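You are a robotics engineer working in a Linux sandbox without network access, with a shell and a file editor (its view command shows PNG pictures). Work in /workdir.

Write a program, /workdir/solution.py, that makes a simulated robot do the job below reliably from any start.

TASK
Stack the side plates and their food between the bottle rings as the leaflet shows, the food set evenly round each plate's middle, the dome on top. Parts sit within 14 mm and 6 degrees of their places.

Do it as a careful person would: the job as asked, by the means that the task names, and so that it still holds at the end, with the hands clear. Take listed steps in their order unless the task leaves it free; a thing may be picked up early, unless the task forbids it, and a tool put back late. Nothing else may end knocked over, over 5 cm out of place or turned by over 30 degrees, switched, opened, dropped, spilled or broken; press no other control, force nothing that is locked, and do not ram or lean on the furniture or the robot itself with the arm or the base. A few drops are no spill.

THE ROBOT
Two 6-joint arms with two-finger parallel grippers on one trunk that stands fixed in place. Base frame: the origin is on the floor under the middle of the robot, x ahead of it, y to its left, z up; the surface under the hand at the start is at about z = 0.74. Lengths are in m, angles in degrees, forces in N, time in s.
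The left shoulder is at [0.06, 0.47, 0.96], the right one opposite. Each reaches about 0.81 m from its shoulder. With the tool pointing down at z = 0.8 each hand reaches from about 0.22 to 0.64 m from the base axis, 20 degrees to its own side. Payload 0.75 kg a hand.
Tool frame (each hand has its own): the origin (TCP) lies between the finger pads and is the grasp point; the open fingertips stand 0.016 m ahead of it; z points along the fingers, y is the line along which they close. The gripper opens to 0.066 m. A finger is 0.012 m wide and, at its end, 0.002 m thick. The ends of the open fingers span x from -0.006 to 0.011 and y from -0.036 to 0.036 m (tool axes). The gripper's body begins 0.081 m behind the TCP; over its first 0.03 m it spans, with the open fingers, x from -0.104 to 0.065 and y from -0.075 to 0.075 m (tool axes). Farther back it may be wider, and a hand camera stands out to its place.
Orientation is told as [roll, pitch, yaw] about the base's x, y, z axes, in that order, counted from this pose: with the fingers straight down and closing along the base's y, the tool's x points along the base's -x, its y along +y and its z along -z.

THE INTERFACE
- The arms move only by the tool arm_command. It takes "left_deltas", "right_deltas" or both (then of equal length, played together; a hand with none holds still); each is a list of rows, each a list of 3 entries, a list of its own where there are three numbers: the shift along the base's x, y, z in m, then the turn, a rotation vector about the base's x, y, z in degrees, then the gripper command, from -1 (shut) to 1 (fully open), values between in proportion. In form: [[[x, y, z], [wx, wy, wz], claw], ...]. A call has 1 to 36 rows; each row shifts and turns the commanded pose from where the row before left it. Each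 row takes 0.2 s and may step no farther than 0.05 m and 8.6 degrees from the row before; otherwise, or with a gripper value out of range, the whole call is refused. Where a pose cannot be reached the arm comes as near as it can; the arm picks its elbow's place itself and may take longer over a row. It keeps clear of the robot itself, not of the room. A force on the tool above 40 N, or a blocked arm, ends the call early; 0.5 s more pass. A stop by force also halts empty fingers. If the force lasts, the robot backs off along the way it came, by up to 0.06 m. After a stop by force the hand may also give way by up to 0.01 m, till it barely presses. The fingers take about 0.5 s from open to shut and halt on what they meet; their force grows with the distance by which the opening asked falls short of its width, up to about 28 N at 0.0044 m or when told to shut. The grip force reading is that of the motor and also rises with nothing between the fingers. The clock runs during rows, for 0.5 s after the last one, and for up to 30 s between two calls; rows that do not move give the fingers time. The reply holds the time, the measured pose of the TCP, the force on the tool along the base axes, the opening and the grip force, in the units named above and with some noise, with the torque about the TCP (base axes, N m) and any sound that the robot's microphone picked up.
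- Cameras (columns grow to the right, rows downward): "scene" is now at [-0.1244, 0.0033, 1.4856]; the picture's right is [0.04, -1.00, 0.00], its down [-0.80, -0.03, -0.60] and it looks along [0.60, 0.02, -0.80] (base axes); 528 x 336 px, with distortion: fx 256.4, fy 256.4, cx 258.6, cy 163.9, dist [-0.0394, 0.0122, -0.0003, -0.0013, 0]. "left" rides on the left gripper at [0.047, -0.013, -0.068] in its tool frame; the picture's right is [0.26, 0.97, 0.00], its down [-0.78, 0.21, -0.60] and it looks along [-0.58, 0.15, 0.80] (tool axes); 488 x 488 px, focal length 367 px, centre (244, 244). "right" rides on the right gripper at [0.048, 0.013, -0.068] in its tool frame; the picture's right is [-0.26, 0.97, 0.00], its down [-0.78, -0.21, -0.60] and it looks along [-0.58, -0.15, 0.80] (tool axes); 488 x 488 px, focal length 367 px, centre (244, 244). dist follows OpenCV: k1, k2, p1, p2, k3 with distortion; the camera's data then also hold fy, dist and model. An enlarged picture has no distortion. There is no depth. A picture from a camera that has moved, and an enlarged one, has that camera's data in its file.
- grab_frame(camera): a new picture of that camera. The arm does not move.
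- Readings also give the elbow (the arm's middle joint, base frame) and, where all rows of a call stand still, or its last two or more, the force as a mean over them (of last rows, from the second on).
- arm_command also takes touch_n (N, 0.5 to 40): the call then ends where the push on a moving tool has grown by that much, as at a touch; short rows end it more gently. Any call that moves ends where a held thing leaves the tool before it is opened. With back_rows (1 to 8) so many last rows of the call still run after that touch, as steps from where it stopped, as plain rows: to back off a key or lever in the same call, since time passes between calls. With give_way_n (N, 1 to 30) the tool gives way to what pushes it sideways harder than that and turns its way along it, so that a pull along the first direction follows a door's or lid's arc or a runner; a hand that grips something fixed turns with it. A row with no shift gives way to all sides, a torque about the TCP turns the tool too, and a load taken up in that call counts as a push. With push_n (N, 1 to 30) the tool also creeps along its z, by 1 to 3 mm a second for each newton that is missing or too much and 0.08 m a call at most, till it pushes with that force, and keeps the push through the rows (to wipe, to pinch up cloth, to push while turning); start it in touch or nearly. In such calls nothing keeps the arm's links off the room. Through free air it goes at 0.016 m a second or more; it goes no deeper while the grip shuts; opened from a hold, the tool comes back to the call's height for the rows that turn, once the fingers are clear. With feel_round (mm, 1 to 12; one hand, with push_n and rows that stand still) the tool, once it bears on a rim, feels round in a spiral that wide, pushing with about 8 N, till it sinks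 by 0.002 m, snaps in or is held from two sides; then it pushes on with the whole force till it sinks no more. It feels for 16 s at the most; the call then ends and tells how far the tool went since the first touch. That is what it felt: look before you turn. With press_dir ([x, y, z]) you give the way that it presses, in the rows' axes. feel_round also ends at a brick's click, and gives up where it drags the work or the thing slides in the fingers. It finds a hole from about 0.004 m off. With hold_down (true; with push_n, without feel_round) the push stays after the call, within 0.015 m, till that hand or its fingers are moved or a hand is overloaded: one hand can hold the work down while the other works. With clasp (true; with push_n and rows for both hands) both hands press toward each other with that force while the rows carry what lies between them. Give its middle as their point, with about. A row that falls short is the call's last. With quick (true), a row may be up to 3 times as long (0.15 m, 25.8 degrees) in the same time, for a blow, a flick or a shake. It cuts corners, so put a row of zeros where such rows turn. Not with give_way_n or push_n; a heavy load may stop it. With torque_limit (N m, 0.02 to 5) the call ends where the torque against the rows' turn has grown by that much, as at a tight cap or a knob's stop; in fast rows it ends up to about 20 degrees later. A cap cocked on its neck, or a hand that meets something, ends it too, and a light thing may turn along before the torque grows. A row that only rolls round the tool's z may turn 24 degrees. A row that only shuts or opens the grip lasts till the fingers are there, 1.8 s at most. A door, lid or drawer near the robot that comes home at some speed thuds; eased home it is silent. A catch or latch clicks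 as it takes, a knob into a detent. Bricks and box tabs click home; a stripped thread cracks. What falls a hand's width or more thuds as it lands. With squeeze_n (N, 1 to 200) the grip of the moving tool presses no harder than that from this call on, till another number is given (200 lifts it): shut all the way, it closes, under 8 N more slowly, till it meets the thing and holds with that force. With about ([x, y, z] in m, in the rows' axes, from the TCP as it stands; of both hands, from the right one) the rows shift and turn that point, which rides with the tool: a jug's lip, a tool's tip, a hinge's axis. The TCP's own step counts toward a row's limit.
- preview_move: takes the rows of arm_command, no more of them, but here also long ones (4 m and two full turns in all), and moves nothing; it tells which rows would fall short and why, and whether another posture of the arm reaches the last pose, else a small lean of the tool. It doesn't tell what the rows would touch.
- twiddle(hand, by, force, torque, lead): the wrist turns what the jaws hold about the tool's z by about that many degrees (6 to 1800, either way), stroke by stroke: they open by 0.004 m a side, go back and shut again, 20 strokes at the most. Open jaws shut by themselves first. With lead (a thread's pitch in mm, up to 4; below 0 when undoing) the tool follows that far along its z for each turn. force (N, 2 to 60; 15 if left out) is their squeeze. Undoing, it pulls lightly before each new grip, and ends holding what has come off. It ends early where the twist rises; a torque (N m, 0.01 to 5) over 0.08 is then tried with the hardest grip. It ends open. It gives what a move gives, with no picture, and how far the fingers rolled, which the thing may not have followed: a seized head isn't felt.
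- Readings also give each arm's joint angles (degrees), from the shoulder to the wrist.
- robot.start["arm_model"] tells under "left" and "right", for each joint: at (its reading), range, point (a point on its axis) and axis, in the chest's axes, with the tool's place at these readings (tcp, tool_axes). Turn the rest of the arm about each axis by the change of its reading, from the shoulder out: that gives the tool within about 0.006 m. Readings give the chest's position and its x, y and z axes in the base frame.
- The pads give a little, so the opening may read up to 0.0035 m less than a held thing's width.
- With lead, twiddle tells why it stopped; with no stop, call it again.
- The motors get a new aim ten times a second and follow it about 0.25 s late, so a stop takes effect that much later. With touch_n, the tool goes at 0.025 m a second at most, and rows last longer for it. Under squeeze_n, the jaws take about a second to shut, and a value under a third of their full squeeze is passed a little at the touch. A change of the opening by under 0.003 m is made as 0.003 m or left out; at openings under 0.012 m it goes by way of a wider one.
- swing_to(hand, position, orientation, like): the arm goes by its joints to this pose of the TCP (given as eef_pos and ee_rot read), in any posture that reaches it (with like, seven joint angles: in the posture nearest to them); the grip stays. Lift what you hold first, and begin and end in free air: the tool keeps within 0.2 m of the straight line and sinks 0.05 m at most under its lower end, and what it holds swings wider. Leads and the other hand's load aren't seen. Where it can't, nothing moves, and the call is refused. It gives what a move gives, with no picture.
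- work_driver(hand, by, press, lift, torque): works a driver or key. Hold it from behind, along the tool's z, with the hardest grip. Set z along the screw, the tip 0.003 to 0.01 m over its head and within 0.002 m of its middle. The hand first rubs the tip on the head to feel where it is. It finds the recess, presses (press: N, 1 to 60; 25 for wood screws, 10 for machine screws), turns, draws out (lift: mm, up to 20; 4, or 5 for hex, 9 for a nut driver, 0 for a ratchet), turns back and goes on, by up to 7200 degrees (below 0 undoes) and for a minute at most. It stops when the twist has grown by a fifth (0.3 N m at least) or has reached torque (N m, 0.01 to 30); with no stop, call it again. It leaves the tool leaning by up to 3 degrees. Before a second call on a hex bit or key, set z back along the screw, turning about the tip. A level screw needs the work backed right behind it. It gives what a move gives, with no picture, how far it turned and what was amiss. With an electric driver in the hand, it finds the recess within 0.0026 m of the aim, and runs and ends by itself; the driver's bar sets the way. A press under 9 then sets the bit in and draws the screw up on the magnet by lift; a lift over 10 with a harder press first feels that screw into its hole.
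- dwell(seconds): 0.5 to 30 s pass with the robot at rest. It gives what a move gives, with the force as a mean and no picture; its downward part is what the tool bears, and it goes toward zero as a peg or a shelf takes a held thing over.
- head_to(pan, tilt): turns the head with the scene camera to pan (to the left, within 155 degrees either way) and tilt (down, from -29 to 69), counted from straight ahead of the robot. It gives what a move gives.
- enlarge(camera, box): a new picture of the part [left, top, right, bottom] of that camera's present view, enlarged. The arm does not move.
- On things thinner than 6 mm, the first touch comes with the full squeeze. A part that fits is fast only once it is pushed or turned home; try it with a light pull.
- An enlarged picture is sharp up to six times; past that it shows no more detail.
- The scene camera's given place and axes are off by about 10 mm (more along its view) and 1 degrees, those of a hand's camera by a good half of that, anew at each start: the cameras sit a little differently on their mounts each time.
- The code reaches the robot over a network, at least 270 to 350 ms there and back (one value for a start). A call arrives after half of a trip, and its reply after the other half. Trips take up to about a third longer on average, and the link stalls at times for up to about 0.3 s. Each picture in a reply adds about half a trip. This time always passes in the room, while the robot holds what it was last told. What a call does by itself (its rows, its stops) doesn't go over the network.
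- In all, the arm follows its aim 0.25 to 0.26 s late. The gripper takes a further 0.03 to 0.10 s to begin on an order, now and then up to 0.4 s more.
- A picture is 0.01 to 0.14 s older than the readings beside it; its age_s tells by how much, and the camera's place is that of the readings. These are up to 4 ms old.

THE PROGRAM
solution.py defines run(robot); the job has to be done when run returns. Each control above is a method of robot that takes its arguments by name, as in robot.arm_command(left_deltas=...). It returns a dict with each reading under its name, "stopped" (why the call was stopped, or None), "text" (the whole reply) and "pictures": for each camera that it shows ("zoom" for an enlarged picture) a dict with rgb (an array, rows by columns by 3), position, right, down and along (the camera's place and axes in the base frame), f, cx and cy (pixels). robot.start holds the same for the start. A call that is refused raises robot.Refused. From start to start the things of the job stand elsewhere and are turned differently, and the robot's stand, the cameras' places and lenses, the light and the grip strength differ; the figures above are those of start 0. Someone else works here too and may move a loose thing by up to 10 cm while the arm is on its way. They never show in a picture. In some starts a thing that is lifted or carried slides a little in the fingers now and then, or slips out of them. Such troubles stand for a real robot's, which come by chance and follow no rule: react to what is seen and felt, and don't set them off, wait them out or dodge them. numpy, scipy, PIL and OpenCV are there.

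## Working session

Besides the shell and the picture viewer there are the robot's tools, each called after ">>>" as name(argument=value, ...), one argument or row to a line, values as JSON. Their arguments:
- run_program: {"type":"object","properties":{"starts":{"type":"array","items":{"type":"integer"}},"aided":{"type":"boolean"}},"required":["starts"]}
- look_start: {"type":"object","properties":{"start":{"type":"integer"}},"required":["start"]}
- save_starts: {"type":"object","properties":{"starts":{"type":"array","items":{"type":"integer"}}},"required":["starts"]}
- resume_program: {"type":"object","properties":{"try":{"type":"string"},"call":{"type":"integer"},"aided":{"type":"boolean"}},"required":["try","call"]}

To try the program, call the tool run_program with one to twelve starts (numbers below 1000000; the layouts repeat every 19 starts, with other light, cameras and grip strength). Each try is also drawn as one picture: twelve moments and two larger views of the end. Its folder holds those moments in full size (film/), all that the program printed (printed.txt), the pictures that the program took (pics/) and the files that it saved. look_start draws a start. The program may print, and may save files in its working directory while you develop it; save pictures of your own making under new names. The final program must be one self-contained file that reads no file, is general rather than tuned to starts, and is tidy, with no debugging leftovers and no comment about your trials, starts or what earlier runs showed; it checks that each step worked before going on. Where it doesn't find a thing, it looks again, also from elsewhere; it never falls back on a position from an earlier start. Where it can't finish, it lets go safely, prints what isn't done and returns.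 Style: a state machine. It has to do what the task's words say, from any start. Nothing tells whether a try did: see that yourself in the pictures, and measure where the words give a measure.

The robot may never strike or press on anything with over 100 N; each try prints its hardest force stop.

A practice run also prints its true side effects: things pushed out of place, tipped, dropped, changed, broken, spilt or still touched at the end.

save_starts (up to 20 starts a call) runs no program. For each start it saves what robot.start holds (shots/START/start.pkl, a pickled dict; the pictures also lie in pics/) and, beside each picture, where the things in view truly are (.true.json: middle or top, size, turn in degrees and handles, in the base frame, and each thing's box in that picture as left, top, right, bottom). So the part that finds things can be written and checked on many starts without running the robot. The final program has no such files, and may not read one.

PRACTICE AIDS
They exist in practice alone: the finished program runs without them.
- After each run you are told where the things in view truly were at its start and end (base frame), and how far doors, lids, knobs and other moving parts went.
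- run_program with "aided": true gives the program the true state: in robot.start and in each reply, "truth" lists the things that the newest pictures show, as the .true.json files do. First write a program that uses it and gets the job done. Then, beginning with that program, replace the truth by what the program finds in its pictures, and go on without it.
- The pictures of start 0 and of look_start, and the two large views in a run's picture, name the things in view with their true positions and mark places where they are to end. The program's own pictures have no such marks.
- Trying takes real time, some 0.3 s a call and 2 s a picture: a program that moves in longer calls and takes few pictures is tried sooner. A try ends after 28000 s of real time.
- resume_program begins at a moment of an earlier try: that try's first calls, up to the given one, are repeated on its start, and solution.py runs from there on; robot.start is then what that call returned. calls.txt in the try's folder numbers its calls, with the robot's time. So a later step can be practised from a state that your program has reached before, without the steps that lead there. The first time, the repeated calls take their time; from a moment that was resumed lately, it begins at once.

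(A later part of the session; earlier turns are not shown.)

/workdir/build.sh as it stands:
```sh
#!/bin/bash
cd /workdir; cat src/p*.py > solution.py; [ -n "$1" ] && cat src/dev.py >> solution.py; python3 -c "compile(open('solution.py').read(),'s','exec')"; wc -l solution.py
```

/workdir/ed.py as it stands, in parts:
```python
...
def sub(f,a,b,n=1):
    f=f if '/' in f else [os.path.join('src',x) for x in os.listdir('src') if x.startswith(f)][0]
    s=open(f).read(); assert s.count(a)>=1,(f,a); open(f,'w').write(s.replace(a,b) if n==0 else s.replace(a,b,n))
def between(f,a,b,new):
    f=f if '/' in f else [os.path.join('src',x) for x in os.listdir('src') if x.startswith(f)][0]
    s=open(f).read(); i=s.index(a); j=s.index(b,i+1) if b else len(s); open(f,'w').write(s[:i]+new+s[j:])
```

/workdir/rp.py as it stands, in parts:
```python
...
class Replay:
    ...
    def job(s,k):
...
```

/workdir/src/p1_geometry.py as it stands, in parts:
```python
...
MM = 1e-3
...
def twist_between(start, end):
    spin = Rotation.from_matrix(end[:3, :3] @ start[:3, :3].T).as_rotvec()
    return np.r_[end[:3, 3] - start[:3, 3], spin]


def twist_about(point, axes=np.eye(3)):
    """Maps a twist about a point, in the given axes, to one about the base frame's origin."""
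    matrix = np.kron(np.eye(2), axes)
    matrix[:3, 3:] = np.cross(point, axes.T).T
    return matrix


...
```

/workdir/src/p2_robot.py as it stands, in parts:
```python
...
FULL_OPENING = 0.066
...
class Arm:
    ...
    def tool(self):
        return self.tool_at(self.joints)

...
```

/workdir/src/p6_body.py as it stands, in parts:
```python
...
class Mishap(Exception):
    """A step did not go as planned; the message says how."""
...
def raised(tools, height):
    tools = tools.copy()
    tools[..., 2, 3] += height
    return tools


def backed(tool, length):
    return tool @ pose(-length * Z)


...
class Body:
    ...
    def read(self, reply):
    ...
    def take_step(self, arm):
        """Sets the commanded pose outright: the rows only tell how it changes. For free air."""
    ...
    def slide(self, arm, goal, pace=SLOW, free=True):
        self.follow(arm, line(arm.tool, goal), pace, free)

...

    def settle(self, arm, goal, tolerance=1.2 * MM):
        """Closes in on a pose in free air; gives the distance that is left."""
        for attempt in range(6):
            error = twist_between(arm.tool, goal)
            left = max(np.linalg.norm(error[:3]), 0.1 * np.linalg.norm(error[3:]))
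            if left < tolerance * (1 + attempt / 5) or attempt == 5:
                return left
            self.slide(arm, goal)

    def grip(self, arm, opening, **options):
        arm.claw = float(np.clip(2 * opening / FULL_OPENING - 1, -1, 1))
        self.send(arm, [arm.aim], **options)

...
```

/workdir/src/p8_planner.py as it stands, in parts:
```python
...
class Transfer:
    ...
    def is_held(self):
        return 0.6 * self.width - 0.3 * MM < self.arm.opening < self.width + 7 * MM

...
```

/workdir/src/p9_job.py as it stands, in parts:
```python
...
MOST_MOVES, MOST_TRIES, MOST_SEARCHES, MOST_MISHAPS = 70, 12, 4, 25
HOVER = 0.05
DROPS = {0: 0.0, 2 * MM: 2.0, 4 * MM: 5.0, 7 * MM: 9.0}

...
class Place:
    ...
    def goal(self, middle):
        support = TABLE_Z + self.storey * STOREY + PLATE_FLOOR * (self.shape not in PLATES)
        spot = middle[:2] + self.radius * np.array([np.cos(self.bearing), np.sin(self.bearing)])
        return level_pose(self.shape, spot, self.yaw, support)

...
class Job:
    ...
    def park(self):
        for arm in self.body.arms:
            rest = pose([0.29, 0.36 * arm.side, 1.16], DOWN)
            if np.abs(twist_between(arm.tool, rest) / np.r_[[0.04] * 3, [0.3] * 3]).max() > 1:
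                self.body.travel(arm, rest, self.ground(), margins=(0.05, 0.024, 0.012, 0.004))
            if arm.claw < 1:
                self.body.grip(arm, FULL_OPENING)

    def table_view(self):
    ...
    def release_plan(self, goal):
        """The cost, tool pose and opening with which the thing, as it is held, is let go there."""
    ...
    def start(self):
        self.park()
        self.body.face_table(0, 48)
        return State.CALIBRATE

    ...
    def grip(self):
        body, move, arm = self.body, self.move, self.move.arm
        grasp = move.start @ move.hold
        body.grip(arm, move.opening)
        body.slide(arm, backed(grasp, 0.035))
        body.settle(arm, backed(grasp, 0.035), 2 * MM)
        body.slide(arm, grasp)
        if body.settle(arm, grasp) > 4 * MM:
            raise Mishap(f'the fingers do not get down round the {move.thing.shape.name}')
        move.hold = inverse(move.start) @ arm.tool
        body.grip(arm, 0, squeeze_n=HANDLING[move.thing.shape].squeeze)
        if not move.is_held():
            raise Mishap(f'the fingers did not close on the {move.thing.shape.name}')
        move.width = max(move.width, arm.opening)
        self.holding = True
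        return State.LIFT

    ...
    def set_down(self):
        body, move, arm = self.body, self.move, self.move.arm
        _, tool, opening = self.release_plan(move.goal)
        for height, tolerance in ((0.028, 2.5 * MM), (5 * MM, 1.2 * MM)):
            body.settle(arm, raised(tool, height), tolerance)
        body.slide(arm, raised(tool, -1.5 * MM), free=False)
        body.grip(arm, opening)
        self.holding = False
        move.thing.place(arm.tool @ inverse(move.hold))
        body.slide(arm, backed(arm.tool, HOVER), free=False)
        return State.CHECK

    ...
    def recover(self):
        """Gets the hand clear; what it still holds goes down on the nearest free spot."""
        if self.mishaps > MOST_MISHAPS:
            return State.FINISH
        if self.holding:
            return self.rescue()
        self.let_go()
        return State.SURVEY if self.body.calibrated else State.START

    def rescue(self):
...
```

```bash
cd /workdir && cat lib.py rp.py sv.py ed.py t_q.py t_plan2.py t_hold.py
```

```text
"dev loader: the program's parts as one namespace, plus drawing and log helpers"
import glob,pickle,json,os,sys,time
for _f in sorted(glob.glob('/workdir/src/p*.py')): exec(compile(open(_f).read(),_f,'exec'))
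from mont import mont
np.set_printoptions(precision=4,suppress=True,linewidth=190)
NAMES={'navy':NAVY,'pale blue':BLUE,'patterned':PATTERNED,'ring':RING,'dome':DOME,'apple':APPLE,'brownie':BROWNIE,'pepper':PEPPER,'board':BOARD}
def shape_of(name):
    for k,v in NAMES.items():
        if k in name: return v
def true_things(truth):
    return [Thing(shape_of(t['name']),pose(t['centre'],rotation(Z*t['yaw']*DEG))) for t in truth if shape_of(t['name'])]
def full_truth(s):
    T={}
    for c in('scene','left','right'):
        for t in json.load(open(f'/workdir/shots/{s%19}/pics/000_{c}.true.json'))['things']: T[(t['name'],tuple(t['centre']))]=t
    return list(T.values())
def joints_of(arm,read):
    R=Rotation.from_euler('xyz',read[arm.name+'_ee_rot'],degrees=True).as_matrix()@DOWN
    return arm.solve(pose(read[arm.name+'_eef_pos'],R))
def hand_view(arm,l):
    arm.joints=joints_of(arm,l['read']); arm.opening=l['read'][arm.name+'_width']
    v=View(l['pic'],arm,arm.joints)
    for b in arm.blocks()[4:8]: v.cover(v.clear,b,0,12)
    return v
def draw(view,things,k=1,mask=True):
    im=view.rgb.copy()
    if mask: im[view.clear==0]=im[view.clear==0]*.6+[50,0,50]
    im=cv2.resize(im.clip(0,255).astype(np.uint8),None,fx=k,fy=k,interpolation=cv2.INTER_CUBIC)
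    for t in things:
        if view.depth(t.centre)<.02: continue
        for cue,P,N in outline(view,t.shape,t.pose):
            for u,n in zip((view.project(P)+.5)*k-.5,N):
                if np.abs(u).max()<5000: cv2.line(im,tuple((u*16).astype(int)),tuple(((u+n*2)*16).astype(int)),(0,255,0),max(1,int(k*.6)),cv2.LINE_AA,4)
    return im
"offline replay of a logged state"
from lib import *
import zlib
SH={s.name:s for s in PLATES+FOOD+[RING,DOME,BOARD]}
class Replay:
    class Refused(Exception): pass
    def __init__(s,d):
        s.d=d if '/' in d else glob.glob(f'/workdir/runs/{d}')[0]; L=pickle.load(open(s.d+'/log.pkl','rb')); s.replies,s.snaps,s.tables=L['replies'],L['snaps'],L['tables']; s.i=1; s.start=s.get(0)
    def get(s,i):
        if not hasattr(s,'files'):
            F=sorted(glob.glob(s.d+'/pics/*.png'),key=lambda f:int(os.path.basename(f).split('_')[0]))[3:]
            s.files=dict(zip([k for k,r in enumerate(s.replies) if k and r['pictures']],F))
        r=dict(s.replies[i]); r['pictures']={c:{**p,'n':i+1,'rgb':cv2.imread(s.files[i] if i else f"{s.d}/pics/000_{c}.png")[...,::-1]} for c,p in r['pictures'].items()}
        if r.get('truth'): s.truth=r['truth']
        return r
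    def pic(s,name):
        while s.replies[s.i]['call']!=name:
            if 'left_width' in s.replies[s.i]: s.body.read(s.replies[s.i])
            s.i+=1
        s.i+=1; return s.get(s.i-1)
    def grab_frame(s,**k): return s.pic('grab_frame')
    def enlarge(s,**k): return s.pic('enlarge')
    def arm_command(s,**k):
        if s.i<len(s.replies) and s.replies[s.i]['call'] in('arm_command','head_to'): s.i+=1
        return next(r for r in s.replies[:s.i][::-1] if 'left_width' in r)
    head_to=arm_command
    def job(s,k):
        n=copy.deepcopy(s.snaps[k]); j=Job(s); b=s.body=j.body; s.i=n['call']; s.truth=n['truth']
        for a,v in zip(b.arms,n['arms']): vars(a).update(v)
        b.head.offset=n['head']; b.calibrated=n['calibrated']
        if n['overview']: b.overview=s.get(n['overview']-1)['pictures']['zoom']
        T=j.scene.things=[Thing(SH[a],p) for a,p in n['things']]
        if n['table']: j.scene.table=Ground(np.frombuffer(zlib.decompress(s.tables[n['table']]),np.float32).reshape(MAP_SHAPE).copy())
        j.site,j.holding=n['site'],n['holding']
        for p,(a,f) in zip(j.places,n['places']): p.tries,p.filled=a,f
        m=n['move']
        if m: j.move=Transfer(**{**{k:v for k,v in m.items() if k in Transfer.__dataclass_fields__},'arm':b.arms[m['arm']],'thing':T[m['thing']] if isinstance(m['thing'],int) else Thing(SH[m['thing'][0]],m['thing'][1])})
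        return j
    def err(s,t):
        c=[u for u in s.truth if shape_of(u['name']) is t.shape]
        if not c: return None
        u=min(c,key=lambda u:np.linalg.norm(u['centre']-t.centre))
        return np.r_[(t.centre-u['centre'])/MM,wrapped(heading(t.pose)-u['yaw']*DEG,2*np.pi/t.shape.symmetry)/DEG if t.shape.symmetry else 0,tilt(t.pose)/DEG,u['tilt']].round(1)
"sv.py run k1,k2..: replay states and draw the close views with the resulting belief"
from rp import *
def capture(j):
    got=[]; f=j.close_views
    def g(*a,**k): v=f(*a,**k); got.append(v); return v
    j.close_views=g; return got
def crop(view,things,t,size=440,pad=1.5,mask=True):
    p=view.project(t.skin()[::9]); c=(p.min(0)+p.max(0))/2; h=max((p.max(0)-p.min(0)).max()*pad/2,30); h=min(h,260)
    H,W=view.clear.shape; c=np.clip(c,np.minimum(h,[W/2,H/2]),np.maximum([W-h,H-h],[W/2,H/2]))
    k=size/(2*h); im=draw(view,things,k,mask); x,y=((c-h)*k).astype(int).clip(0)
    return np.ascontiguousarray(im[y:y+size,x:x+size])
if __name__=='__main__':
  ims=[];lab=[]
  for spec in sys.argv[1:]:
    d,ks=spec.split(':'); r=Replay(d)
    for k in eval('['+ks+']'):
        j=r.job(k); got=capture(j); t=j.move.thing; n=r.snaps[k]['state']
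        try: getattr(j,n)()
        except Mishap as e:
            print(k,e)
            if j.holding: t.place(j.move.arm.tool@inverse(j.move.hold))
        print(k,n,t.shape.name,r.err(t),[np.round(agreement([v],t),2) for v in got[-1]])
        for v in got[-1]: ims.append(crop(v,[t],t)); lab.append(f'{k} {n}')
  mont(ims,4,'v/o.png',None,lab)
import os; os.chdir('/workdir')
def sub(f,a,b,n=1):
    f=f if '/' in f else [os.path.join('src',x) for x in os.listdir('src') if x.startswith(f)][0]
    s=open(f).read(); assert s.count(a)>=1,(f,a); open(f,'w').write(s.replace(a,b) if n==0 else s.replace(a,b,n))
def between(f,a,b,new):
    f=f if '/' in f else [os.path.join('src',x) for x in os.listdir('src') if x.startswith(f)][0]
    s=open(f).read(); i=s.index(a); j=s.index(b,i+1) if b else len(s); open(f,'w').write(s[:i]+new+s[j:])
from rp import *
r=Replay(sys.argv[1])
for k in eval(sys.argv[2]):
    j=r.job(k); m=j.move; a=m.arm; g=m.start@m.hold if r.snaps[k]['state'] in('grip','approach') else j.release_plan(m.goal)[1]; print(k,'joints',a.joints_for(g)/DEG,'sag',a.sag/DEG,'lean',np.arccos(-g[2,2])/DEG)
    for i in range(r.snaps[k]['call'],r.snaps[k+1]['call']):
        q=r.replies[i]
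        if 'left_width' in q:
            j.body.read(q); print('  ',i,len(q['kw'][a.name+'_deltas']),(twist_between(g,a.tool)/np.r_[[MM]*3,[DEG]*3]).round(1),((a.joints-a.joints_for(g))/DEG).round(1),q[a.name+'_ft_force'])
from t_plan import *
class FB: pass
def sim(s,verbose=False):
    job=Job.__new__(Job); b=job.body=FB(); b.arms=[Arm('left',1),Arm('right',-1)]
    rest=lambda a:a.solve(pose([.29,.36*a.side,1.16],DOWN))
    for a in b.arms: a.joints=rest(a)
    job.scene=Scene(); job.scene.things=T=true_things(full_truth(s)); job.scene.table=table_for(T,s)
    job.places=leaflet(); job.site=None; job.move=None; job.holding=False; job.moves=job.searches=job.mishaps=0; job.trouble=None
    out=[]; t0=time.time()
    while job.decide() is State.APPROACH:
        m=job.move; a=m.arm; g=m.start@m.hold; tag=''
        try:
            route(a,backed(g,HOVER),job.scene.ground(),tool_skin(.066)); a.joints=a.joints_for(raised(g,.03)); job.holding=True; a.opening=m.width
            c,tool,op=job.release_plan(m.goal); p=route(a,raised(tool,.035),job.ground(),np.vstack([tool_skin(a.opening),m.load()]))
            a.joints=a.joints_for(backed(tool,HOVER)); job.holding=False; m.thing.place(tool@inverse(m.hold)); a.opening=.066
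            route(a,a.reading(rest(a)),job.ground(),tool_skin(.066),(0.05, 0.024, 0.012, 0.004))
        except Mishap as e: tag='!!'+str(e); m.thing.place(m.goal); job.holding=False
        a.joints=rest(a)
        out.append('%s%s%s%.0f%s'%(m.thing.shape.name[:2] if m.thing.shape is not RING else 'ri',a.name[0].upper(),'>' if np.linalg.norm(m.goal[:2,3]-job.site)>.06 else '=',m.cost,tag))
    print(s,job.site.round(2),'%.0fs'%(time.time()-t0),len(out),' '.join(out),job.trouble,flush=True)
for s in range(int(sys.argv[1]),19,2): sim(s)
from sv import *
import rp
def cases(d):
    r=Replay(d); hold=None
    for k,n in enumerate(r.snaps):
        if n['state']=='lift': hold=n['move']['hold']
        if n['state'] in('lift','set_down'):
            j=r.job(k+1 if n['state']=='lift' else k); 
            r.i=max(i for i in range(r.i) if r.replies[i]['call']=='grab_frame')
            m=j.move; m.hold=hold; v=j.close_views(m.arm.tool@inverse(hold))
            w=HANDLING[m.thing.shape].widths[np.abs(HANDLING[m.thing.shape].holds-hold).sum((1,2)).argmin()]
            yield r,k,m,v,((m.arm.opening+.0005)/w if m.thing.shape is BROWNIE else 1)
if __name__=='__main__':
  R={}
  for d in sys.argv[1:]:
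    for r,k,m,v,sq in cases(d):
        sh=m.thing.shape; p=Thing(sh,m.arm.tool@inverse(m.hold)); t=Thing(sh,fit_in_hand(sh,m.arm.tool,m.hold,sq,v))
        if r.err(t) is None or np.abs(r.err(p)[:3]).max()>50: continue
        R.setdefault(sh.name,[]).append(np.r_[k,r.err(p),r.err(t),np.round(agreement(v,t),2)])
  for n,a in R.items(): print(n); print(np.array(a)[:16])
```

View /workdir/start0/pics/000_scene.png

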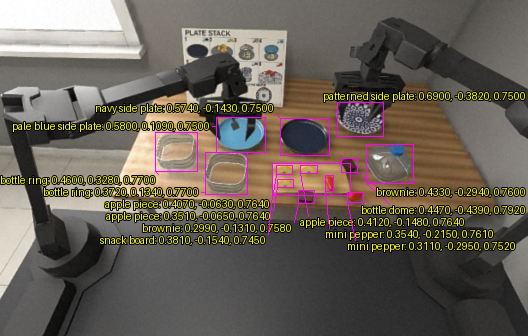

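```bash
cd /workdir && ls runs/012_start1 runs/012_start1/film start0 start0/pics && cat runs/012_start1/printed.txt | head -150 && cat v/all.txt | head -30
```

```text
runs/012_start1:
calls.txt
film
film.png
log.pkl
pics
printed.txt
solution.py

runs/012_start1/film:
00_0s.png
01_54s.png
02_81s.png
03_125s.png
04_197s.png
05_304s.png
06_383s.png
07_526s.png
08_724s.png
09_946s.png
10_1059s.png
11_1180s.png

start0:
pics

start0/pics:
000_left.json
000_left.png
000_right.json
000_right.png
000_scene.json
000_scene.png
  0 c0   start    [0s]
  1 c4   calibrate n=14 pale(19 3 6 y0 t3/0) navy(21 -1 3 y0 t3/0) patt(24 -5 0 y0 t0/0) bott(19 5 0 y0 t0/0) bott(17 3 0 y0 t0/0) dome(14 -1 0 y-1 t0/0) boar - appl(15 1 -0 y-4 t0/0) appl(17 0 -0 y-6 t0/0) appl(17 1 -0 y-1 t0/0) brow(16 -0 0 y-2 t0/0) brow(13 0 1 y-3 t23/18) pepp(14 0 -0 y-1 t0/5) pepp(15 -0 -0 y-1 t0/5)
   left [-0.1  0.5  0.   0.  -2.2  1.4  3.7  3.5 -4.6 -0.  -1.9 -0.   0.2  0.3 -8.9  0.   0.3  0.4]
   right [-0.5  0.1 -0.   0.9 -1.1  1.6  4.8 -0.6 -6.4  0.2 -1.4 -0.1 -7.6 -3.3  4.8  0.1 -0.   0.2]
   head [-21.1  -8.1  -3.2  -0.1   0.3   0. ] [161s]
  2 c57  decide   right navy plate cost 2.2 w4/20 to [ 46.5 -60.3  75. ] [0s]
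  3 c57  approach navy(17 0 5 y0 t3/0) open 66.0 [0s]
  4 c65  grip     navy(15 0 5 y0 t3/0) open 7.3 F[-10.  -5.  16.] [0s]
  5 c75  lift     navy(16 0 7 y0 t2/2) open 5.0 F[ 6.  4. -9.] [0s]
  6 c78  carry    navy(12 -3 3 y0 t1/2) open 5.0 F[-14.   0.  -0.] [1s]
  7 c83  set_down navy(12 -3 2 y0 t0/0) open 18.8 goal-err navy(11 -2 0 y0 t0/0) F[-2. -1. -5.] [0s]
  8 c89  check    navy(12 -1 2 y0 t1/0) open 66.0 goal-err navy(11 -2 0 y0 t0/0) [0s]
  9 c92  survey   n=14 pale(19 3 6 y0 t3/0) navy(12 -1 2 y0 t1/0) patt(24 -5 0 y0 t0/0) bott(19 5 0 y0 t0/0) bott(17 3 0 y0 t0/0) dome(14 -1 0 y-1 t0/0) appl(15 1 -0 y-4 t0/0) appl(17 0 -0 y-6 t0/0) appl(17 1 -0 y-1 t0/0) brow(16 -0 0 y-2 t0/0) brow(13 0 1 y-3 t23/18) pepp(14 0 -0 y-1 t0/5) pepp(15 -0 -0 y-1 t0/5) [1s]
 10 c97  decide   right apple piece cost 2.6 w28/44 to [ 49.2 -61.7  75.9] [0s]
 11 c97  approach appl(16 -1 1 y-1 t11/0) open 66.0 [0s]
 12 c105 grip     appl(12 -0 1 y1 t11/0) open 25.7 F[-3. -5.  1.] [0s]
 13 c111 lift     appl(15 0 1 y0 t11/0) open 25.7 F[-0. -0. -6.] [0s]
 14 c114 carry    appl(10 -2 3 y-2 t1/7) open 25.7 F[ 6. -4. -3.] [0s]
 15 c119 set_down appl(11 -2 1 y-1 t0/0) open 39.6 goal-err appl(11 -2 -1 y-1 t0/0) F[ 6. -2. -4.] [0s]
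 16 c125 check    appl(12 -1 3 y-2 t0/0) open 65.3 goal-err appl(11 -2 -1 y-1 t0/0) [0s]
 17 c128 survey   n=14 pale(19 3 6 y0 t3/0) navy(12 -1 2 y0 t1/0) patt(24 -5 0 y0 t0/0) bott(19 5 0 y0 t0/0) bott(17 3 0 y0 t0/0) dome(14 -1 0 y-1 t0/0) appl(15 1 -0 y-4 t0/0) appl(17 0 -0 y-6 t0/0) appl(12 -1 3 y-2 t0/0) brow(16 -0 0 y-2 t0/0) brow(13 0 1 y-3 t23/18) pepp(14 0 -0 y-1 t0/5) pepp(15 -0 -0 y-1 t0/5) [1s]
 18 c133 decide   right apple piece cost 1.4 w28/44 to [ 46.6 -57.2  75.9] [0s]
 19 c133 approach appl(16 2 -0 y-1 t0/0) open 65.3 [0s]
 20 c137 grip     appl(17 2 -0 y-1 t0/0) open 26.1 F[ -8. -10.   3.] [0s]
 21 c142 lift     appl(15 2 -0 y-1 t0/0) open 26.1 F[-1. -2. -6.] [0s]
 22 c145 carry    appl(13 -2 2 y-1 t0/1) open 25.7 F[ 2. -2.  3.] [1s]
 23 c150 set_down appl(15 -1 -0 y0 t0/0) open 39.6 goal-err appl(14 -1 -1 y0 t0/0) F[ 8. -2. -5.] [0s]
 24 c157 check    appl(15 -1 2 y0 t0/0) open 65.7 goal-err appl(14 -1 -1 y0 t0/0) [0s]
 25 c160 survey   n=14 pale(19 3 6 y0 t3/0) navy(12 -1 2 y0 t1/0) patt(24 -5 0 y0 t0/0) bott(19 5 0 y0 t0/0) bott(17 3 0 y0 t0/0) dome(14 -1 0 y-1 t0/0) appl(15 -1 2 y0 t0/0) appl(17 0 -0 y-6 t0/0) appl(12 -1 3 y-2 t0/0) brow(16 -0 0 y-2 t0/0) brow(13 0 1 y-3 t23/18) pepp(14 0 -0 y-1 t0/5) pepp(15 -0 -0 y-1 t0/5) [1s]
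 26 c165 decide   right apple piece cost 1.7 w28/44 to [ 44.  -61.7  75.9] [0s]
 27 c165 approach appl(15 2 0 y-1 t0/0) open 65.7 [0s]
 28 c169 grip     appl(19 2 0 y-1 t0/0) open 26.1 F[-2. -2.  0.] [0s]
 29 c178 lift     appl(15 1 0 y-2 t5/0) open 26.1 F[ 7.  6. -5.] [0s]
 30 c181 carry    appl(12 -1 1 y-2 t0/5) open 25.7 F[10. -3. -4.] [0s]
 31 c185 set_down appl(11 -1 -1 y-2 t0/0) open 39.9 goal-err appl(13 -1 -1 y-2 t0/0) F[-1. -1. -6.] [0s]
 32 c191 check    appl(13 -1 1 y-1 t0/0) open 66.0 goal-err appl(13 -1 -1 y-2 t0/0) [0s]
 33 c194 survey   n=14 pale(19 3 6 y0 t3/0) navy(11 -1 2 y0 t1/0) patt(24 -5 0 y0 t0/0) bott(19 5 0 y0 t0/0) bott(17 3 0 y0 t0/0) dome(14 -1 0 y-1 t0/0) appl(14 -2 2 y0 t0/0) appl(13 -1 1 y-1 t0/0) appl(11 -1 3 y-2 t0/0) brow(16 -0 0 y-2 t0/0) brow(15 -1 1 y-4 t23/21) pepp(14 0 -0 y-1 t0/5) pepp(15 1 -0 y-1 t0/5) [1s]
 34 c200 decide   right bottle ring cost 2.7 w2/18 to [ 46.6 -60.2  77.6] [0s]
 35 c200 approach bott(16 3 1 y-0 t2/0) open 66.0 [0s]
 36 c204 grip     bott(15 4 -0 y-0 t2/1) open 1.7 F[ -6. -12.   2.] [0s]
 37 c210 lift     bott(16 2 -0 y-1 t2/1) open 1.7 F[ 0. -2. -5.] [0s]
 38 c213 carry    bott(12 -3 2 y-2 t0/2) open 1.7 F[ 8. -4. -4.] [0s]
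 39 c218 set_down bott(14 -1 -1 y-2 t0/0) open 13.9 goal-err bott(14 -0 0 y-2 t0/0) F[-1.  2. -5.] [0s]
 40 c225 check    bott(13 -2 2 y-0 t2/0) open 66.0 goal-err bott(14 -0 0 y-2 t0/0) [0s]
 41 c228 survey   n=14 pale(19 3 6 y0 t3/0) navy(15 -3 -0 y0 t3/0) patt(24 -5 0 y0 t0/0) bott(19 5 0 y0 t0/0) bott(13 -2 2 y-0 t2/0) dome(14 -1 0 y-1 t0/0) appl(14 -2 2 y0 t0/0) appl(16 -4 -2 y-2 t0/0) appl(11 -1 3 y-2 t0/0) brow(16 -0 0 y-2 t0/0) brow(15 -1 1 y-4 t23/21) pepp(14 0 -0 y-1 t0/5) pepp(15 1 -0 y-1 t0/5) [1s]
 42 c234 decide   left pale blue plate cost 6.5 w4/20 to [41.7 10.9 75. ] [0s]
 43 c234 approach pale(17 3 8 y0 t3/0) open 66.0 [0s]
 44 c238 grip     pale(18 -0 7 y0 t3/1) open 5.0 F[ 1. -1.  0.] [0s]
 45 c247 lift     pale(15 7 -0 y0 t4/1) open 5.0 F[  0.   0. -10.] [0s]
 46 c250 carry    pale(14 2 3 y0 t0/2) open 5.0 F[-1.  2. -2.] [1s]
 47 c258 set_down pale(14 2 0 y0 t0/0) open 16.8 goal-err pale(13 3 0 y0 t0/0) F[ 4. -7. -6.] [0s]
 48 c266 check    pale(16 4 3 y0 t2/0) open 65.7 goal-err pale(13 3 0 y0 t0/0) [0s]
 49 c269 survey   n=14 pale(16 4 3 y0 t2/0) navy(15 -3 -0 y0 t3/0) patt(24 -5 0 y0 t0/0) bott(19 5 0 y0 t0/0) bott(13 -2 2 y-0 t2/0) dome(14 -1 0 y-1 t0/0) appl(14 -2 2 y0 t0/0) appl(16 -4 -2 y-2 t0/0) appl(11 -1 3 y-2 t0/0) brow(16 -0 0 y-2 t0/0) brow(15 -1 1 y-4 t23/21) pepp(14 0 -0 y-1 t0/5) pepp(15 1 -0 y-1 t0/5) [1s]
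 50 c274 decide   right pale blue plate cost 2.0 w4/20 to [ 47.  -60.4  81.6] [0s]
 51 c274 approach pale(16 3 1 y0 t3/0) open 66.0 [0s]
 52 c278 grip     pale(16 1 1 y0 t3/0) open 5.0 F[-2. -1.  9.] [0s]
 53 c287 lift     pale(16 2 1 y0 t1/2) open 4.3 F[  5.  13. -10.] [0s]
 54 c290 carry    pale(12 -3 0 y0 t0/2) open 4.3 F[-10.  -1.  -3.] [1s]
 55 c299 set_down pale(14 -4 2 y0 t1/0) open 17.2 goal-err pale(12 -4 0 y0 t0/0) F[-0. -1. -6.] [0s]
 56 c307 check    pale(11 -1 2 y0 t0/0) open 66.0 goal-err pale(12 -4 0 y0 t0/0) [0s]
 57 c310 survey   n=14 pale(11 -1 2 y0 t0/0) navy(15 -3 -0 y0 t3/0) patt(24 -5 0 y0 t0/0) bott(19 5 0 y0 t0/0) bott(13 -3 2 y-0 t2/0) dome(14 -1 0 y-1 t0/0) appl(14 -2 2 y0 t0/0) appl(16 -4 -2 y-2 t0/0) appl(11 -1 3 y-2 t0/0) brow(16 -0 0 y-2 t0/0) brow(15 -1 1 y-4 t23/21) pepp(14 0 -0 y-1 t0/5) pepp(15 1 -0 y-1 t0/5) [1s]
 58 c315 decide   right brownie cost 0.3 w45/61 to [ 49.2 -60.1  82.5] [1s]
 59 c315 approach brow(14 0 1 y-1 t0/0) open 66.0 [0s]
 60 c319 grip     brow(14 -1 1 y-1 t0/0) open 40.3 F[-3. -3.  0.] [0s]
 61 c325 lift     brow(13 -0 2 y-0 t0/0) open 38.0 F[-1. -1. -6.] [0s]
 62 c328 carry    brow(10 -1 3 y0 t0/0) open 38.0 F[12. -4. -2.] [0s]
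 63 c332 set_down brow(10 -1 -0 y0 t0/0) open 57.1 goal-err brow(8 -1 0 y0 t0/0) F[-2. -0. -6.] [0s]
 64 c339 check    brow(10 -1 3 y-0 t0/0) open 66.0 goal-err brow(8 -1 0 y0 t0/0) [0s]
 65 c342 survey   n=14 pale(11 -1 2 y0 t0/0) navy(15 -3 -0 y0 t3/0) patt(24 -5 0 y0 t0/0) bott(19 5 0 y0 t0/0) bott(13 -3 2 y-0 t2/0) dome(14 -1 0 y-1 t0/0) appl(14 -2 2 y0 t0/0) appl(16 -4 -2 y-2 t0/0) appl(11 -1 3 y-2 t0/0) brow(10 -1 3 y-0 t0/0) brow(15 -1 1 y-4 t23/21) pepp(14 0 -0 y-1 t0/5) pepp(15 1 -0 y-1 t0/5) [1s]
 66 c347 decide   right brownie cost 0.7 w45/61 to [ 44.6 -60.1  82.5] [0s]
 67 c347 approach brow(14 1 -1 y-0 t23/21) open 66.0 [0s]
 68 c351 grip     brow(14 1 -1 y-0 t23/21) open 38.3 F[ 0.  0. -0.] [0s]
 69 c357 lift     brow(14 -0 -1 y-0 t23/21) open 38.0 F[-1. -1. -6.] [0s]
 70 c360 carry    brow(10 -2 2 y0 t0/2) open 38.0 F[11. -4. -2.] [0s]
 71 c364 set_down brow(11 -2 -2 y0 t0/0) open 57.1 goal-err brow(12 -2 0 y-0 t0/0) F[-0.  0. -6.] [0s]
 72 c369 check    brow(11 -1 3 y0 t0/0) open 66.0 goal-err brow(12 -2 0 y-0 t0/0) [0s]
 73 c372 survey   n=14 pale(11 -1 2 y0 t0/0) navy(15 -3 -0 y0 t3/0) patt(24 -5 0 y0 t0/0) bott(19 5 0 y0 t0/0) bott(13 -3 2 y-0 t2/0) dome(14 -1 0 y-1 t0/0) appl(14 -2 2 y0 t0/0) appl(16 -4 -2 y-2 t0/0) appl(11 -1 3 y-2 t0/0) brow(11 -1 3 y-1 t0/0) brow(11 -1 3 y0 t0/0) pepp(14 0 -0 y-1 t0/5) pepp(15 1 -0 y-1 t0/5) [1s]
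 74 c377 decide   left bottle ring cost 4.5 w2/18 to [40.1  9.3 77. ] [1s]
 75 c377 approach bott(18 5 1 y0 t0/0) open 65.7 [0s]
 76 c381 grip     bott(17 1 1 y0 t0/0) open 1.7 F[-1.  1.  0.] [0s]
 77 c388 lift     bott(16 4 2 y-0 t2/1) open 1.7 F[-1. -0. -6.] [0s]
 78 c391 carry    bott(15 3 1 y-0 t0/2) open 1.7 F[-1. -0. -5.] [0s]
 79 c395 set_down bott(15 3 2 y-0 t1/0) open 13.9 goal-err bott(14 4 0 y0 t0/0) F[ 0. -0. -6.] [0s]
 80 c403 check    bott(16 3 1 y-0 t0/0) open 65.7 goal-err bott(14 4 0 y0 t0/0) [0s]
 81 c406 survey   n=14 pale(11 -1 2 y0 t0/0) navy(15 -3 -0 y0 t3/0) patt(24 -5 0 y0 t0/0) bott(16 3 1 y-0 t0/0) bott(13 -3 2 y-0 t2/0) dome(14 -1 0 y-1 t0/0) appl(14 -2 2 y0 t0/0) appl(16 -4 -2 y-2 t0/0) appl(11 -1 3 y-2 t0/0) brow(11 -1 3 y-1 t0/0) brow(11 -1 3 y0 t0/0) pepp(14 0 -0 y-1 t0/5) pepp(15 1 -0 y-1 t0/5) [1s]
 82 c411 decide   right bottle ring cost 1.7 w2/18 to [ 46.9 -60.1  84.2] [0s]
 83 c411 approach bott(15 2 1 y0 t0/0) open 66.0 [0s]
 84 c415 grip     bott(15 1 1 y0 t0/0) open 1.7 F[ -8. -12.   3.] [0s]
 85 c420 lift     bott(14 2 2 y0 t1/1) open 1.7 F[ 9. 13. -3.] [0s]
 86 c423 carry    bott(10 -2 3 y-1 t0/2) open 1.7 F[ 2. -1.  3.] [0s]
 87 c428 set_down bott(10 -3 -1 y-1 t1/0) open 13.9 goal-err bott(11 -3 0 y-1 t0/0) F[-1.  1. -6.] [0s]
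 88 c433 check    bott(11 -2 3 y-1 t0/0) open 66.0 goal-err bott(11 -3 0 y-1 t0/0) [0s]
 89 c436 survey   n=14 pale(11 -1 2 y0 t0/0) navy(15 -3 -0 y0 t3/0) patt(24 -5 0 y0 t0/0) bott(11 -2 3 y-1 t0/0) bott(13 -2 2 y-0 t2/0) dome(14 -1 0 y-1 t0/0) appl(14 -2 2 y0 t0/0) appl(16 -4 -2 y-2 t0/0) appl(11 -1 3 y-2 t0/0) brow(11 -1 3 y-1 t0/0) pepp(14 0 -0 y-1 t0/5) pepp(15 1 -0 y-1 t0/5) brow(11 -1 3 y0 t0/0) [2s]
 90 c441 decide   right patterned plate cost 1.7 w4/20 to [ 47.  -60.4  88.2] [0s]
 91 c441 approach patt(20 -3 3 y0 t2/0) open 66.0 [0s]
 92 c448 grip     patt(17 -1 3 y0 t2/0) open 7.6 F[-8.  2. 10.] [0s]
 93 c456 lift     patt(16 -3 4 y0 t1/2) open 5.3 F[ -1.   1. -10.] [0s]
 94 c459 carry    patt(11 -4 1 y0 t0/2) open 5.3 F[3. 1. 1.] [1s]
 95 c463 set_down patt(14 -5 1 y0 t1/0) open 19.1 goal-err patt(13 -3 0 y0 t0/0) F[-1. -1. -6.] [0s]
 96 c468 check    patt(11 -3 3 y0 t1/0) open 66.0 goal-err patt(13 -3 0 y0 t0/0) [0s]
 97 c471 survey   n=14 pale(11 -1 2 y0 t0/0) navy(15 -3 -0 y0 t3/0) patt(11 -3 3 y0 t1/0) bott(11 -1 3 y-1 t0/0) bott(13 -2 2 y-0 t2/0) dome(14 -1 0 y-1 t0/0) appl(14 -2 2 y0 t0/0) appl(16 -4 -2 y-2 t0/0) appl(11 -1 3 y-2 t0/0) brow(11 -1 3 y-1 t0/0) pepp(14 0 -0 y-1 t0/5) pepp(15 1 -0 y-1 t0/5) brow(10 -1 3 y0 t0/0) [1s]
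 98 c476 decide   right pepper cost 0.7 w27/43 to [ 48.9 -60.4  88.9] [1s]
 99 c476 approach pepp(14 -0 -0 y-0 t0/5) open 66.0 [0s]
100 c481 grip     pepp(14 2 -0 y-0 t0/5) open 26.7 F[-3. -3.  2.] [0s]
101 c487 lift     pepp(13 0 -1 y1 t0/5) open 26.7 F[-1. -0. -6.] [0s]
102 c490 carry    pepp(9 -3 2 y0 t0/8) open 26.7 F[ 9. -3.  1.] [0s]
103 c495 set_down pepp(11 -2 -1 y-0 t0/5) open 38.9 goal-err pepp(11 -2 -0 y0 t0/5) F[-1. -1. -7.] [0s]
104 c500 check    pepp(10 -3 4 y0 t8/5) open 65.7 goal-err pepp(11 -2 -0 y0 t0/5) [0s]
105 c503 survey   n=14 pale(11 -1 2 y0 t0/0) navy(15 -3 -0 y0 t3/0) patt(10 -3 3 y0 t1/0) bott(11 -2 3 y-1 t0/0) bott(13 -2 2 y-0 t2/0) dome(14 -1 0 y-1 t0/0) appl(14 -2 2 y0 t0/0) appl(16 -4 -2 y-2 t0/0) appl(11 -1 3 y-2 t0/0) brow(11 -1 3 y-1 t0/0) pepp(10 -3 4 y0 t8/5) pepp(15 1 -0 y-1 t0/5) brow(10 -1 3 y0 t0/0) [1s]
106 c508 decide   right pepper cost 1.1 w27/43 to [ 44.7 -60.4  88.9] [0s]
107 c508 approach pepp(14 1 0 y-0 t0/5) open 65.7 [0s]
108 c512 grip     pepp(14 -0 0 y-0 t0/5) open 27.1 F[-3. -3.  0.] [0s]
109 c519 lift     pepp(14 1 1 y-0 t0/5) open 27.1 F[-1. -0. -6.] [0s]
110 c522 carry    pepp(9 -2 2 y-0 t1/6) open 27.1 F[11. -5. -0.] [0s]
111 c527 set_down pepp(10 -1 -1 y0 t0/5) open 35.0 goal-err pepp(10 -0 -0 y0 t0/5) F[ 0.  0. -6.] [0s]
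112 c532 check    pepp(10 -2 2 y-1 t13/5) open 66.0 goal-err pepp(10 -0 -0 y0 t0/5) [0s]
113 c535 survey   n=14 pale(11 -1 2 y0 t0/0) navy(15 -3 -0 y0 t3/0) patt(10 -3 3 y0 t1/0) bott(11 -1 3 y-1 t0/0) bott(13 -2 2 y-0 t2/0) dome(14 -1 0 y-1 t0/0) appl(14 -2 2 y0 t0/0) appl(16 -4 -2 y-2 t0/0) appl(11 -1 3 y-2 t0/0) brow(11 -1 3 y-1 t0/0) pepp(11 -3 3 y0 t0/5) pepp(10 -2 2 y-1 t13/5) brow(10 -1 3 y0 t0/0) [1s]
114 c540 decide   right dome cost 0.2 w41/57 to [ 46.8 -60.4  93. ] [1s]
115 c540 approach dome(12 -1 2 y-1 t2/0) open 66.0 [0s]
116 c545 grip     dome(12 -3 2 y-1 t2/0) open 39.6 F[ 1.  0. -0.] [0s]
117 c551 lift     dome(11 -1 2 y-1 t2/0) open 39.6 F[-1. -1. -7.] [0s]
118 c554 carry    dome(7 -2 3 y0 t0/2) open 39.6 F[14. -3.  3.] [1s]
119 c558 set_down dome(7 -2 3 y-0 t1/0) open 52.5 goal-err dome(5 -1 0 y0 t0/0) F[-1.  1. -6.] [0s]
120 c566 check    dome(7 -1 4 y0 t2/0) open 65.3 goal-err dome(5 -1 0 y0 t0/0) [0s]
121 c569 survey   n=14 pale(11 -1 2 y0 t0/0) navy(15 -3 -0 y0 t3/0) patt(10 -3 3 y0 t1/0) bott(11 -1 3 y-1 t0/0) bott(13 -2 2 y-0 t2/0) dome(7 -1 4 y0 t2/0) appl(14 -2 2 y0 t0/0) appl(16 -4 -2 y-2 t0/0) appl(11 -1 3 y-2 t0/0) brow(11 -1 3 y-1 t0/0) brow(10 -1 3 y0 t0/0) pepp(10 -3 3 y0 t0/5) pepp(10 -2 2 y-1 t13/5) [1s]
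122 c574 decide   [0s]
The stack is complete.
123 c574 finish   [0s]

                                                                                                                                                                                                                                                                                                                                                                                                                                                                                                                                                                                                                                                                                                                                                                                                                                                                                                                                                                                                                                                                                                                                                                                                                                                                                                                                                                                                                                                                                                                                                            
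moves 15 mishaps 0 calls 575 sim 1178.1 real 1731
start 0
    navy side plat [0.574, -0.143, 0.75] [0.191, 0.191, 0.02] -88.0 0 [0.74, 0.76] 
    pale blue side [0.58, 0.109, 0.75] [0.191, 0.191, 0.02] -91.0 0 [0.74, 0.76] 
    patterned side [0.69, -0.382, 0.75] [0.191, 0.191, 0.02] -89.0 0 [0.74, 0.76] 
    bottle ring    [0.46, 0.328, 0.77] [0.13, 0.13, 0.06] -84.0 0 [0.74, 0.8] 
    bottle ring    [0.372, 0.134, 0.77] [0.13, 0.13, 0.06] -93.0 0 [0.74, 0.8] 
    bottle dome    [0.447, -0.439, 0.792] [0.13, 0.13, 0.104] 107.0 0 [0.74, 0.844] 
    apple piece    [0.407, -0.063, 0.764] [0.056, 0.029, 0.027] -94.0 0 [0.75, 0.777] 
    apple piece    [0.351, -0.065, 0.764] [0.056, 0.029, 0.027] -94.0 0 [0.75, 0.777] 
    apple piece    [0.412, -0.148, 0.764] [0.056, 0.029, 0.027] -88.0 0 [0.75, 0.777] 
    brownie        [0.299, -0.131, 0.758] [0.045, 0.034, 0.026] 86.0 20 [0.74, 0.776] 
    brownie        [0.433, -0.294, 0.76] [0.045, 0.034, 0.026] -157.0 18 [0.74, 0.78] 
    mini pepper    [0.354, -0.215, 0.761] [0.06, 0.028, 0.022] 5.0 5 [0.747, 0.775] 
    mini pepper    [0.311, -0.295, 0.752] [0.06, 0.028, 0.022] 112.0 39 [0.732, 0.773] 
    snack board    [0.381, -0.154, 0.745] [0.26, 0.125, 0.01] -88.0 0 [0.74, 0.75] 
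start 1
    navy side plat [0.608, -0.136, 0.75] [0.191, 0.191, 0.02] -98.0 0 [0.74, 0.76] 
    pale blue side [0.603, 0.184, 0.75] [0.191, 0.191, 0.02] 95.0 0 [0.74, 0.76] 
    patterned side [0.593, -0.416, 0.75] [0.191, 0.191, 0.02] -97.0 0 [0.74, 0.76] 
    bottle ring    [0.392, 0.276, 0.77] [0.13, 0.13, 0.06] -88.0 0 [0.74, 0.8] 
    bottle ring    [0.383, 0.106, 0.77] [0.13, 0.13, 0.06] 93.0 0 [0.74, 0.8] 
    bottle dome    [0.388, -0.404, 0.792] [0.13, 0.13, 0.104] -79.0 0 [0.74, 0.844] 
    apple piece    [0.419, -0.042, 0.764] [0.056, 0.029, 0.027] -102.0 0 [0.75, 0.777] 
    apple piece    [0.363, -0.036, 0.764] [0.056, 0.029, 0.027] -102.0 0 [0.75, 0.777] 
    apple piece    [0.411, -0.126, 0.764] [0.056, 0.029, 0.027] -97.0 0 [0.75, 0.777] 
    brownie        [0.303, -0.105, 0.758] [0.045, 0.034, 0.026] -105.0 18 [0.74, 0.777] 
    brownie        [0.402, -0.216, 0.763] [0.045, 0.034, 0.026] -91.0 0 [0.75, 0.776] 
    mini pepper    [0.344, -0.184, 0.761] [0.06, 0.028, 0.022] -3.0 5 [0.747, 0.775] 
    mini pepper    [0.339, -0.232, 0.761] [0.06, 0.028, 0.022] 0.0 5 [0.747, 0.775] 
    snack board    [0.38, -0.128, 0.745] [0.26, 0.125, 0.01] -96.0 0 [0.74, 0.75] 
```

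```bash
cd /workdir && cat > /tmp/e.py <<'EOF'
from ed import *
between('p6','    def settle(self','    def grip(self','''    def settle(self, arm, goal, tolerance=1.2 * MM, blocked=np.inf):
        """Slides to a pose and closes in on it. Stopping `blocked` short of it is a mishap."""
        sag = arm.sag
        for attempt in range(6):
            error = twist_between(arm.tool, goal)
            left = max(np.linalg.norm(error[:3]), 0.1 * np.linalg.norm(error[3:]))
            if left < tolerance * (1 + attempt / 4):
                return
            if attempt and left > blocked * (1 if attempt == 1 else 0.6):
                arm.sag = sag
                raise Mishap(f'something is in the way of the {arm.name} hand')
            self.slide(arm, goal)

''')
sub('p9','''        body.slide(arm, backed(grasp, 0.035))
        body.settle(arm, backed(grasp, 0.035), 2 * MM)
        body.slide(arm, grasp)
        if body.settle(arm, grasp) > 4 * MM:
            raise Mishap(f'the fingers do not get down round the {move.thing.shape.name}')
''','''        body.settle(arm, backed(grasp, 0.035), 2 * MM)
        body.settle(arm, grasp, blocked=BLOCKED)
''')
sub('p9','''        for height, tolerance in ((0.028, 2.5 * MM), (5 * MM, 1.2 * MM)):
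            body.settle(arm, raised(tool, height), tolerance)
''','''        body.settle(arm, raised(tool, 0.028), 2.5 * MM)
        body.settle(arm, raised(tool, 5 * MM), blocked=BLOCKED)
''')
sub('p9','HOVER = 0.05\n','HOVER, BLOCKED = 0.05, 8 * MM\n')
sub('p9','''            if arm.claw < 1:
                self.body.grip(arm, FULL_OPENING)
''','''            if not arm.in_step:
                self.body.take_step(arm)
            if arm.claw < 1:
                self.body.grip(arm, FULL_OPENING)
''')
sub('p9','''        if self.holding:
            return self.rescue()
''','''        if self.holding and not self.move.is_held():
            self.holding = False
            self.scene.things.remove(self.move.thing)
        if self.holding:
            return self.rescue()
''')
EOF
python3 /tmp/e.py; cat > /tmp/q.py <<'EOF'
import sys; sys.path.insert(0,'/workdir')
from rp import *
for d in ('012_start1','012_start2','012_start9'):
    r=Replay(d)
    for k,n in enumerate(r.snaps):
        if n['state'] not in('grip','set_down'): continue
        j=r.job(k); m=j.move; a=m.arm; g=m.start@m.hold if n['state']=='grip' else raised(j.release_plan(m.goal)[1],.005); o=[]
        for i in range(n['call'],r.snaps[k+1]['call']):
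            q=r.replies[i]
            if 'left_width' in q:
                j.body.read(q); e=twist_between(a.tool,g); o.append(max(np.linalg.norm(e[:3]),.1*np.linalg.norm(e[3:]))/MM)
        o=np.array(o); i=np.argmax(o<12)
        print(n['state'][0]+m.thing.shape.name[:2],o[i:-1 if n['state']=='grip' else -3].round(1),end=' ')
    print()
EOF
python3 /tmp/q.py
```

```text
gna [3.8 3.2 2.4 2.4 2.5 2.3] sna [2.6 1.5] gap [2.6 3.1 1.6] sap [1.8 0.7] gap [0.6] sap [3.1 1.1] gap [2.7 1.6 2.1 2.1 1.4] sap [2.9 0.7] gbo [2.7 1.1] sbo [2.  1.8 1.7] gpa [4.  3.3 2.7 1.9] spa [5.5 1.9 2.4 1.5] gpa [3.  2.3 2.8 2.8 2.9 2.7] spa [1.5 2.  1.2] gbr [1.6 2.  1.7] sbr [1.5 2.9 1.9] gbr [2.2 0.7] sbr [0.6] gbo [2.1 2.9 1.2] sbo [1.8 3.6 1.2] gbo [1.1] sbo [1.4] gpa [3.2 3.1 2.8 2.1 2. ] spa [0.9] gpe [2.  1.3] spe [0.9] gpe [2.2 3.3 1.2] spe [0.9] gdo [1.5 1.3] sdo [3.9 3.  3.  1.8] 
gna [2.7 0.1] sna [1.4] gap [2.6 1.2] sap [2.4 0.9] gap [0.9] sap [4.5 0.7] gap [1.] gpa [1.6 1.1] spa [3.1 1.2] gap [0.6] sap [0.7] gbo [2.5 3.  8.5 3.2 1. ] sbo [1.5 2.1 1.1] gpa [1.3 1. ] spa [0.8] gpa [2.3 2.3 3.  1.8] spa [3.4 0.7] gbr [1.8 2.4 2.1 1.7] sbr [2.3 1.3] gbr [1.1] sbr [2.9 0.6] gbo [4.2 1.5 1.9 1.1] sbo [1.2] gbo [2.1 1. ] sbo [1.3] gpa [3.  1.1] spa [1.4] gpe [4.4 1. ] spe [3.5 2.1 1. ] gpe [4.1 1.1] spe [1.5 4.5 1.4] gdo [0.5] sdo [2.2 1.2] 
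gna [2.2 1.6 2.5 1.3] sna [3.  3.2 1.5] gna [2.4 1.6 2.7 0.5] sna [1.4 3.  1.4] gap [2.  1.5 1.1] sap [0.6] gap [1.6 2.7 1.1] sap [1.7 0.5] gap [3.  2.5 0.4] sap [2.  2.  0.8] gap [2.8 1.5 3.  1.3] sap [2.7 2.6 1. ] gbo [1.5 2.2 0.7] sbo [1.3] gbo [2.9 0.8] sbo [1.8 1.8 0.9] gpa [1.2] spa [3.5 2.1 2.3 2.8 1.1] gpa [2.4 1.8 1.4] spa [3.8 1.2] gbr [4.3 4.1 1.1] sbr [1.8 1.1] gbr [4.1 2.5 1.9 1.2] sbr [3.  0.8] gbo [3.4 2.  0.7] sbo [2.3 1.7 0.9] gbo [2.1 0.9] sbo [2.3 3.1 1.1] gpa [1.6 0.7] spa [0.8] gpe [1.3 1.9 1.6] spe [1.2] gpe [2.4 2.  2.9 2.7 2.4 0.9] spe [2.3 2.3 1.9] gdo [2.1 2.5 1.4] sdo [3.3 3.9 1.1] 
```

```bash
cd /workdir && cat > /tmp/e.py <<'EOF'
from ed import *
between('p6','    def settle(self','    def grip(self','''    def settle(self, arm, goal, tolerance):
        """Closes in on a pose in free air."""
        for attempt in range(5):
            if deviation(arm.tool, goal) > tolerance * (1 + attempt / 5):
                self.slide(arm, goal)

    def descend(self, arm, goal):
        """Goes down to a pose among things, without bearing hard on one that it may meet."""
        sag, pressed = arm.sag, 0.0
        for attempt in range(5):
            self.slide(arm, goal)
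            short = arm.tool[2, 3] - goal[2, 3]
            pressed += short
            if pressed > 7 * MM:
                arm.sag = sag
                if short > 7 * MM:
                    raise Mishap(f'something is in the way of the {arm.name} hand')
                return
            if deviation(arm.tool, goal) < 1.2 * MM * (1 + attempt / 4):
                return

''')
sub('p1','def twist_about(','''def deviation(frame, goal):
    """The greater of the shift between two poses and of their turn on a lever of 0.1 m."""
    twist = twist_between(frame, goal)
    return max(np.linalg.norm(twist[:3]), 0.1 * np.linalg.norm(twist[3:]))


def twist_about(''')
sub('p9','body.settle(arm, grasp, blocked=BLOCKED)','body.descend(arm, grasp)')
sub('p9','body.settle(arm, raised(tool, 5 * MM), blocked=BLOCKED)','body.descend(arm, raised(tool, 5 * MM))')
sub('p9','HOVER, BLOCKED = 0.05, 8 * MM\n','HOVER = 0.05\n')
sub('p9',"if np.abs(twist_between(arm.tool, rest) / np.r_[[0.04] * 3, [0.3] * 3]).max() > 1:","if deviation(arm.tool, rest) > 0.04:")
sub('./rp.py',"    head_to=arm_command","    head_to=swing_to=arm_command")
sub('./rp.py',"in('arm_command','head_to')","in('arm_command','head_to','swing_to')")
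EOF
python3 /tmp/e.py; ./build.sh dev; free -m
```

```text
1985 solution.py
               total        used        free      shared  buff/cache   available
Mem:            3984         333        3492          13         380        3650
Swap:              0           0           0
```

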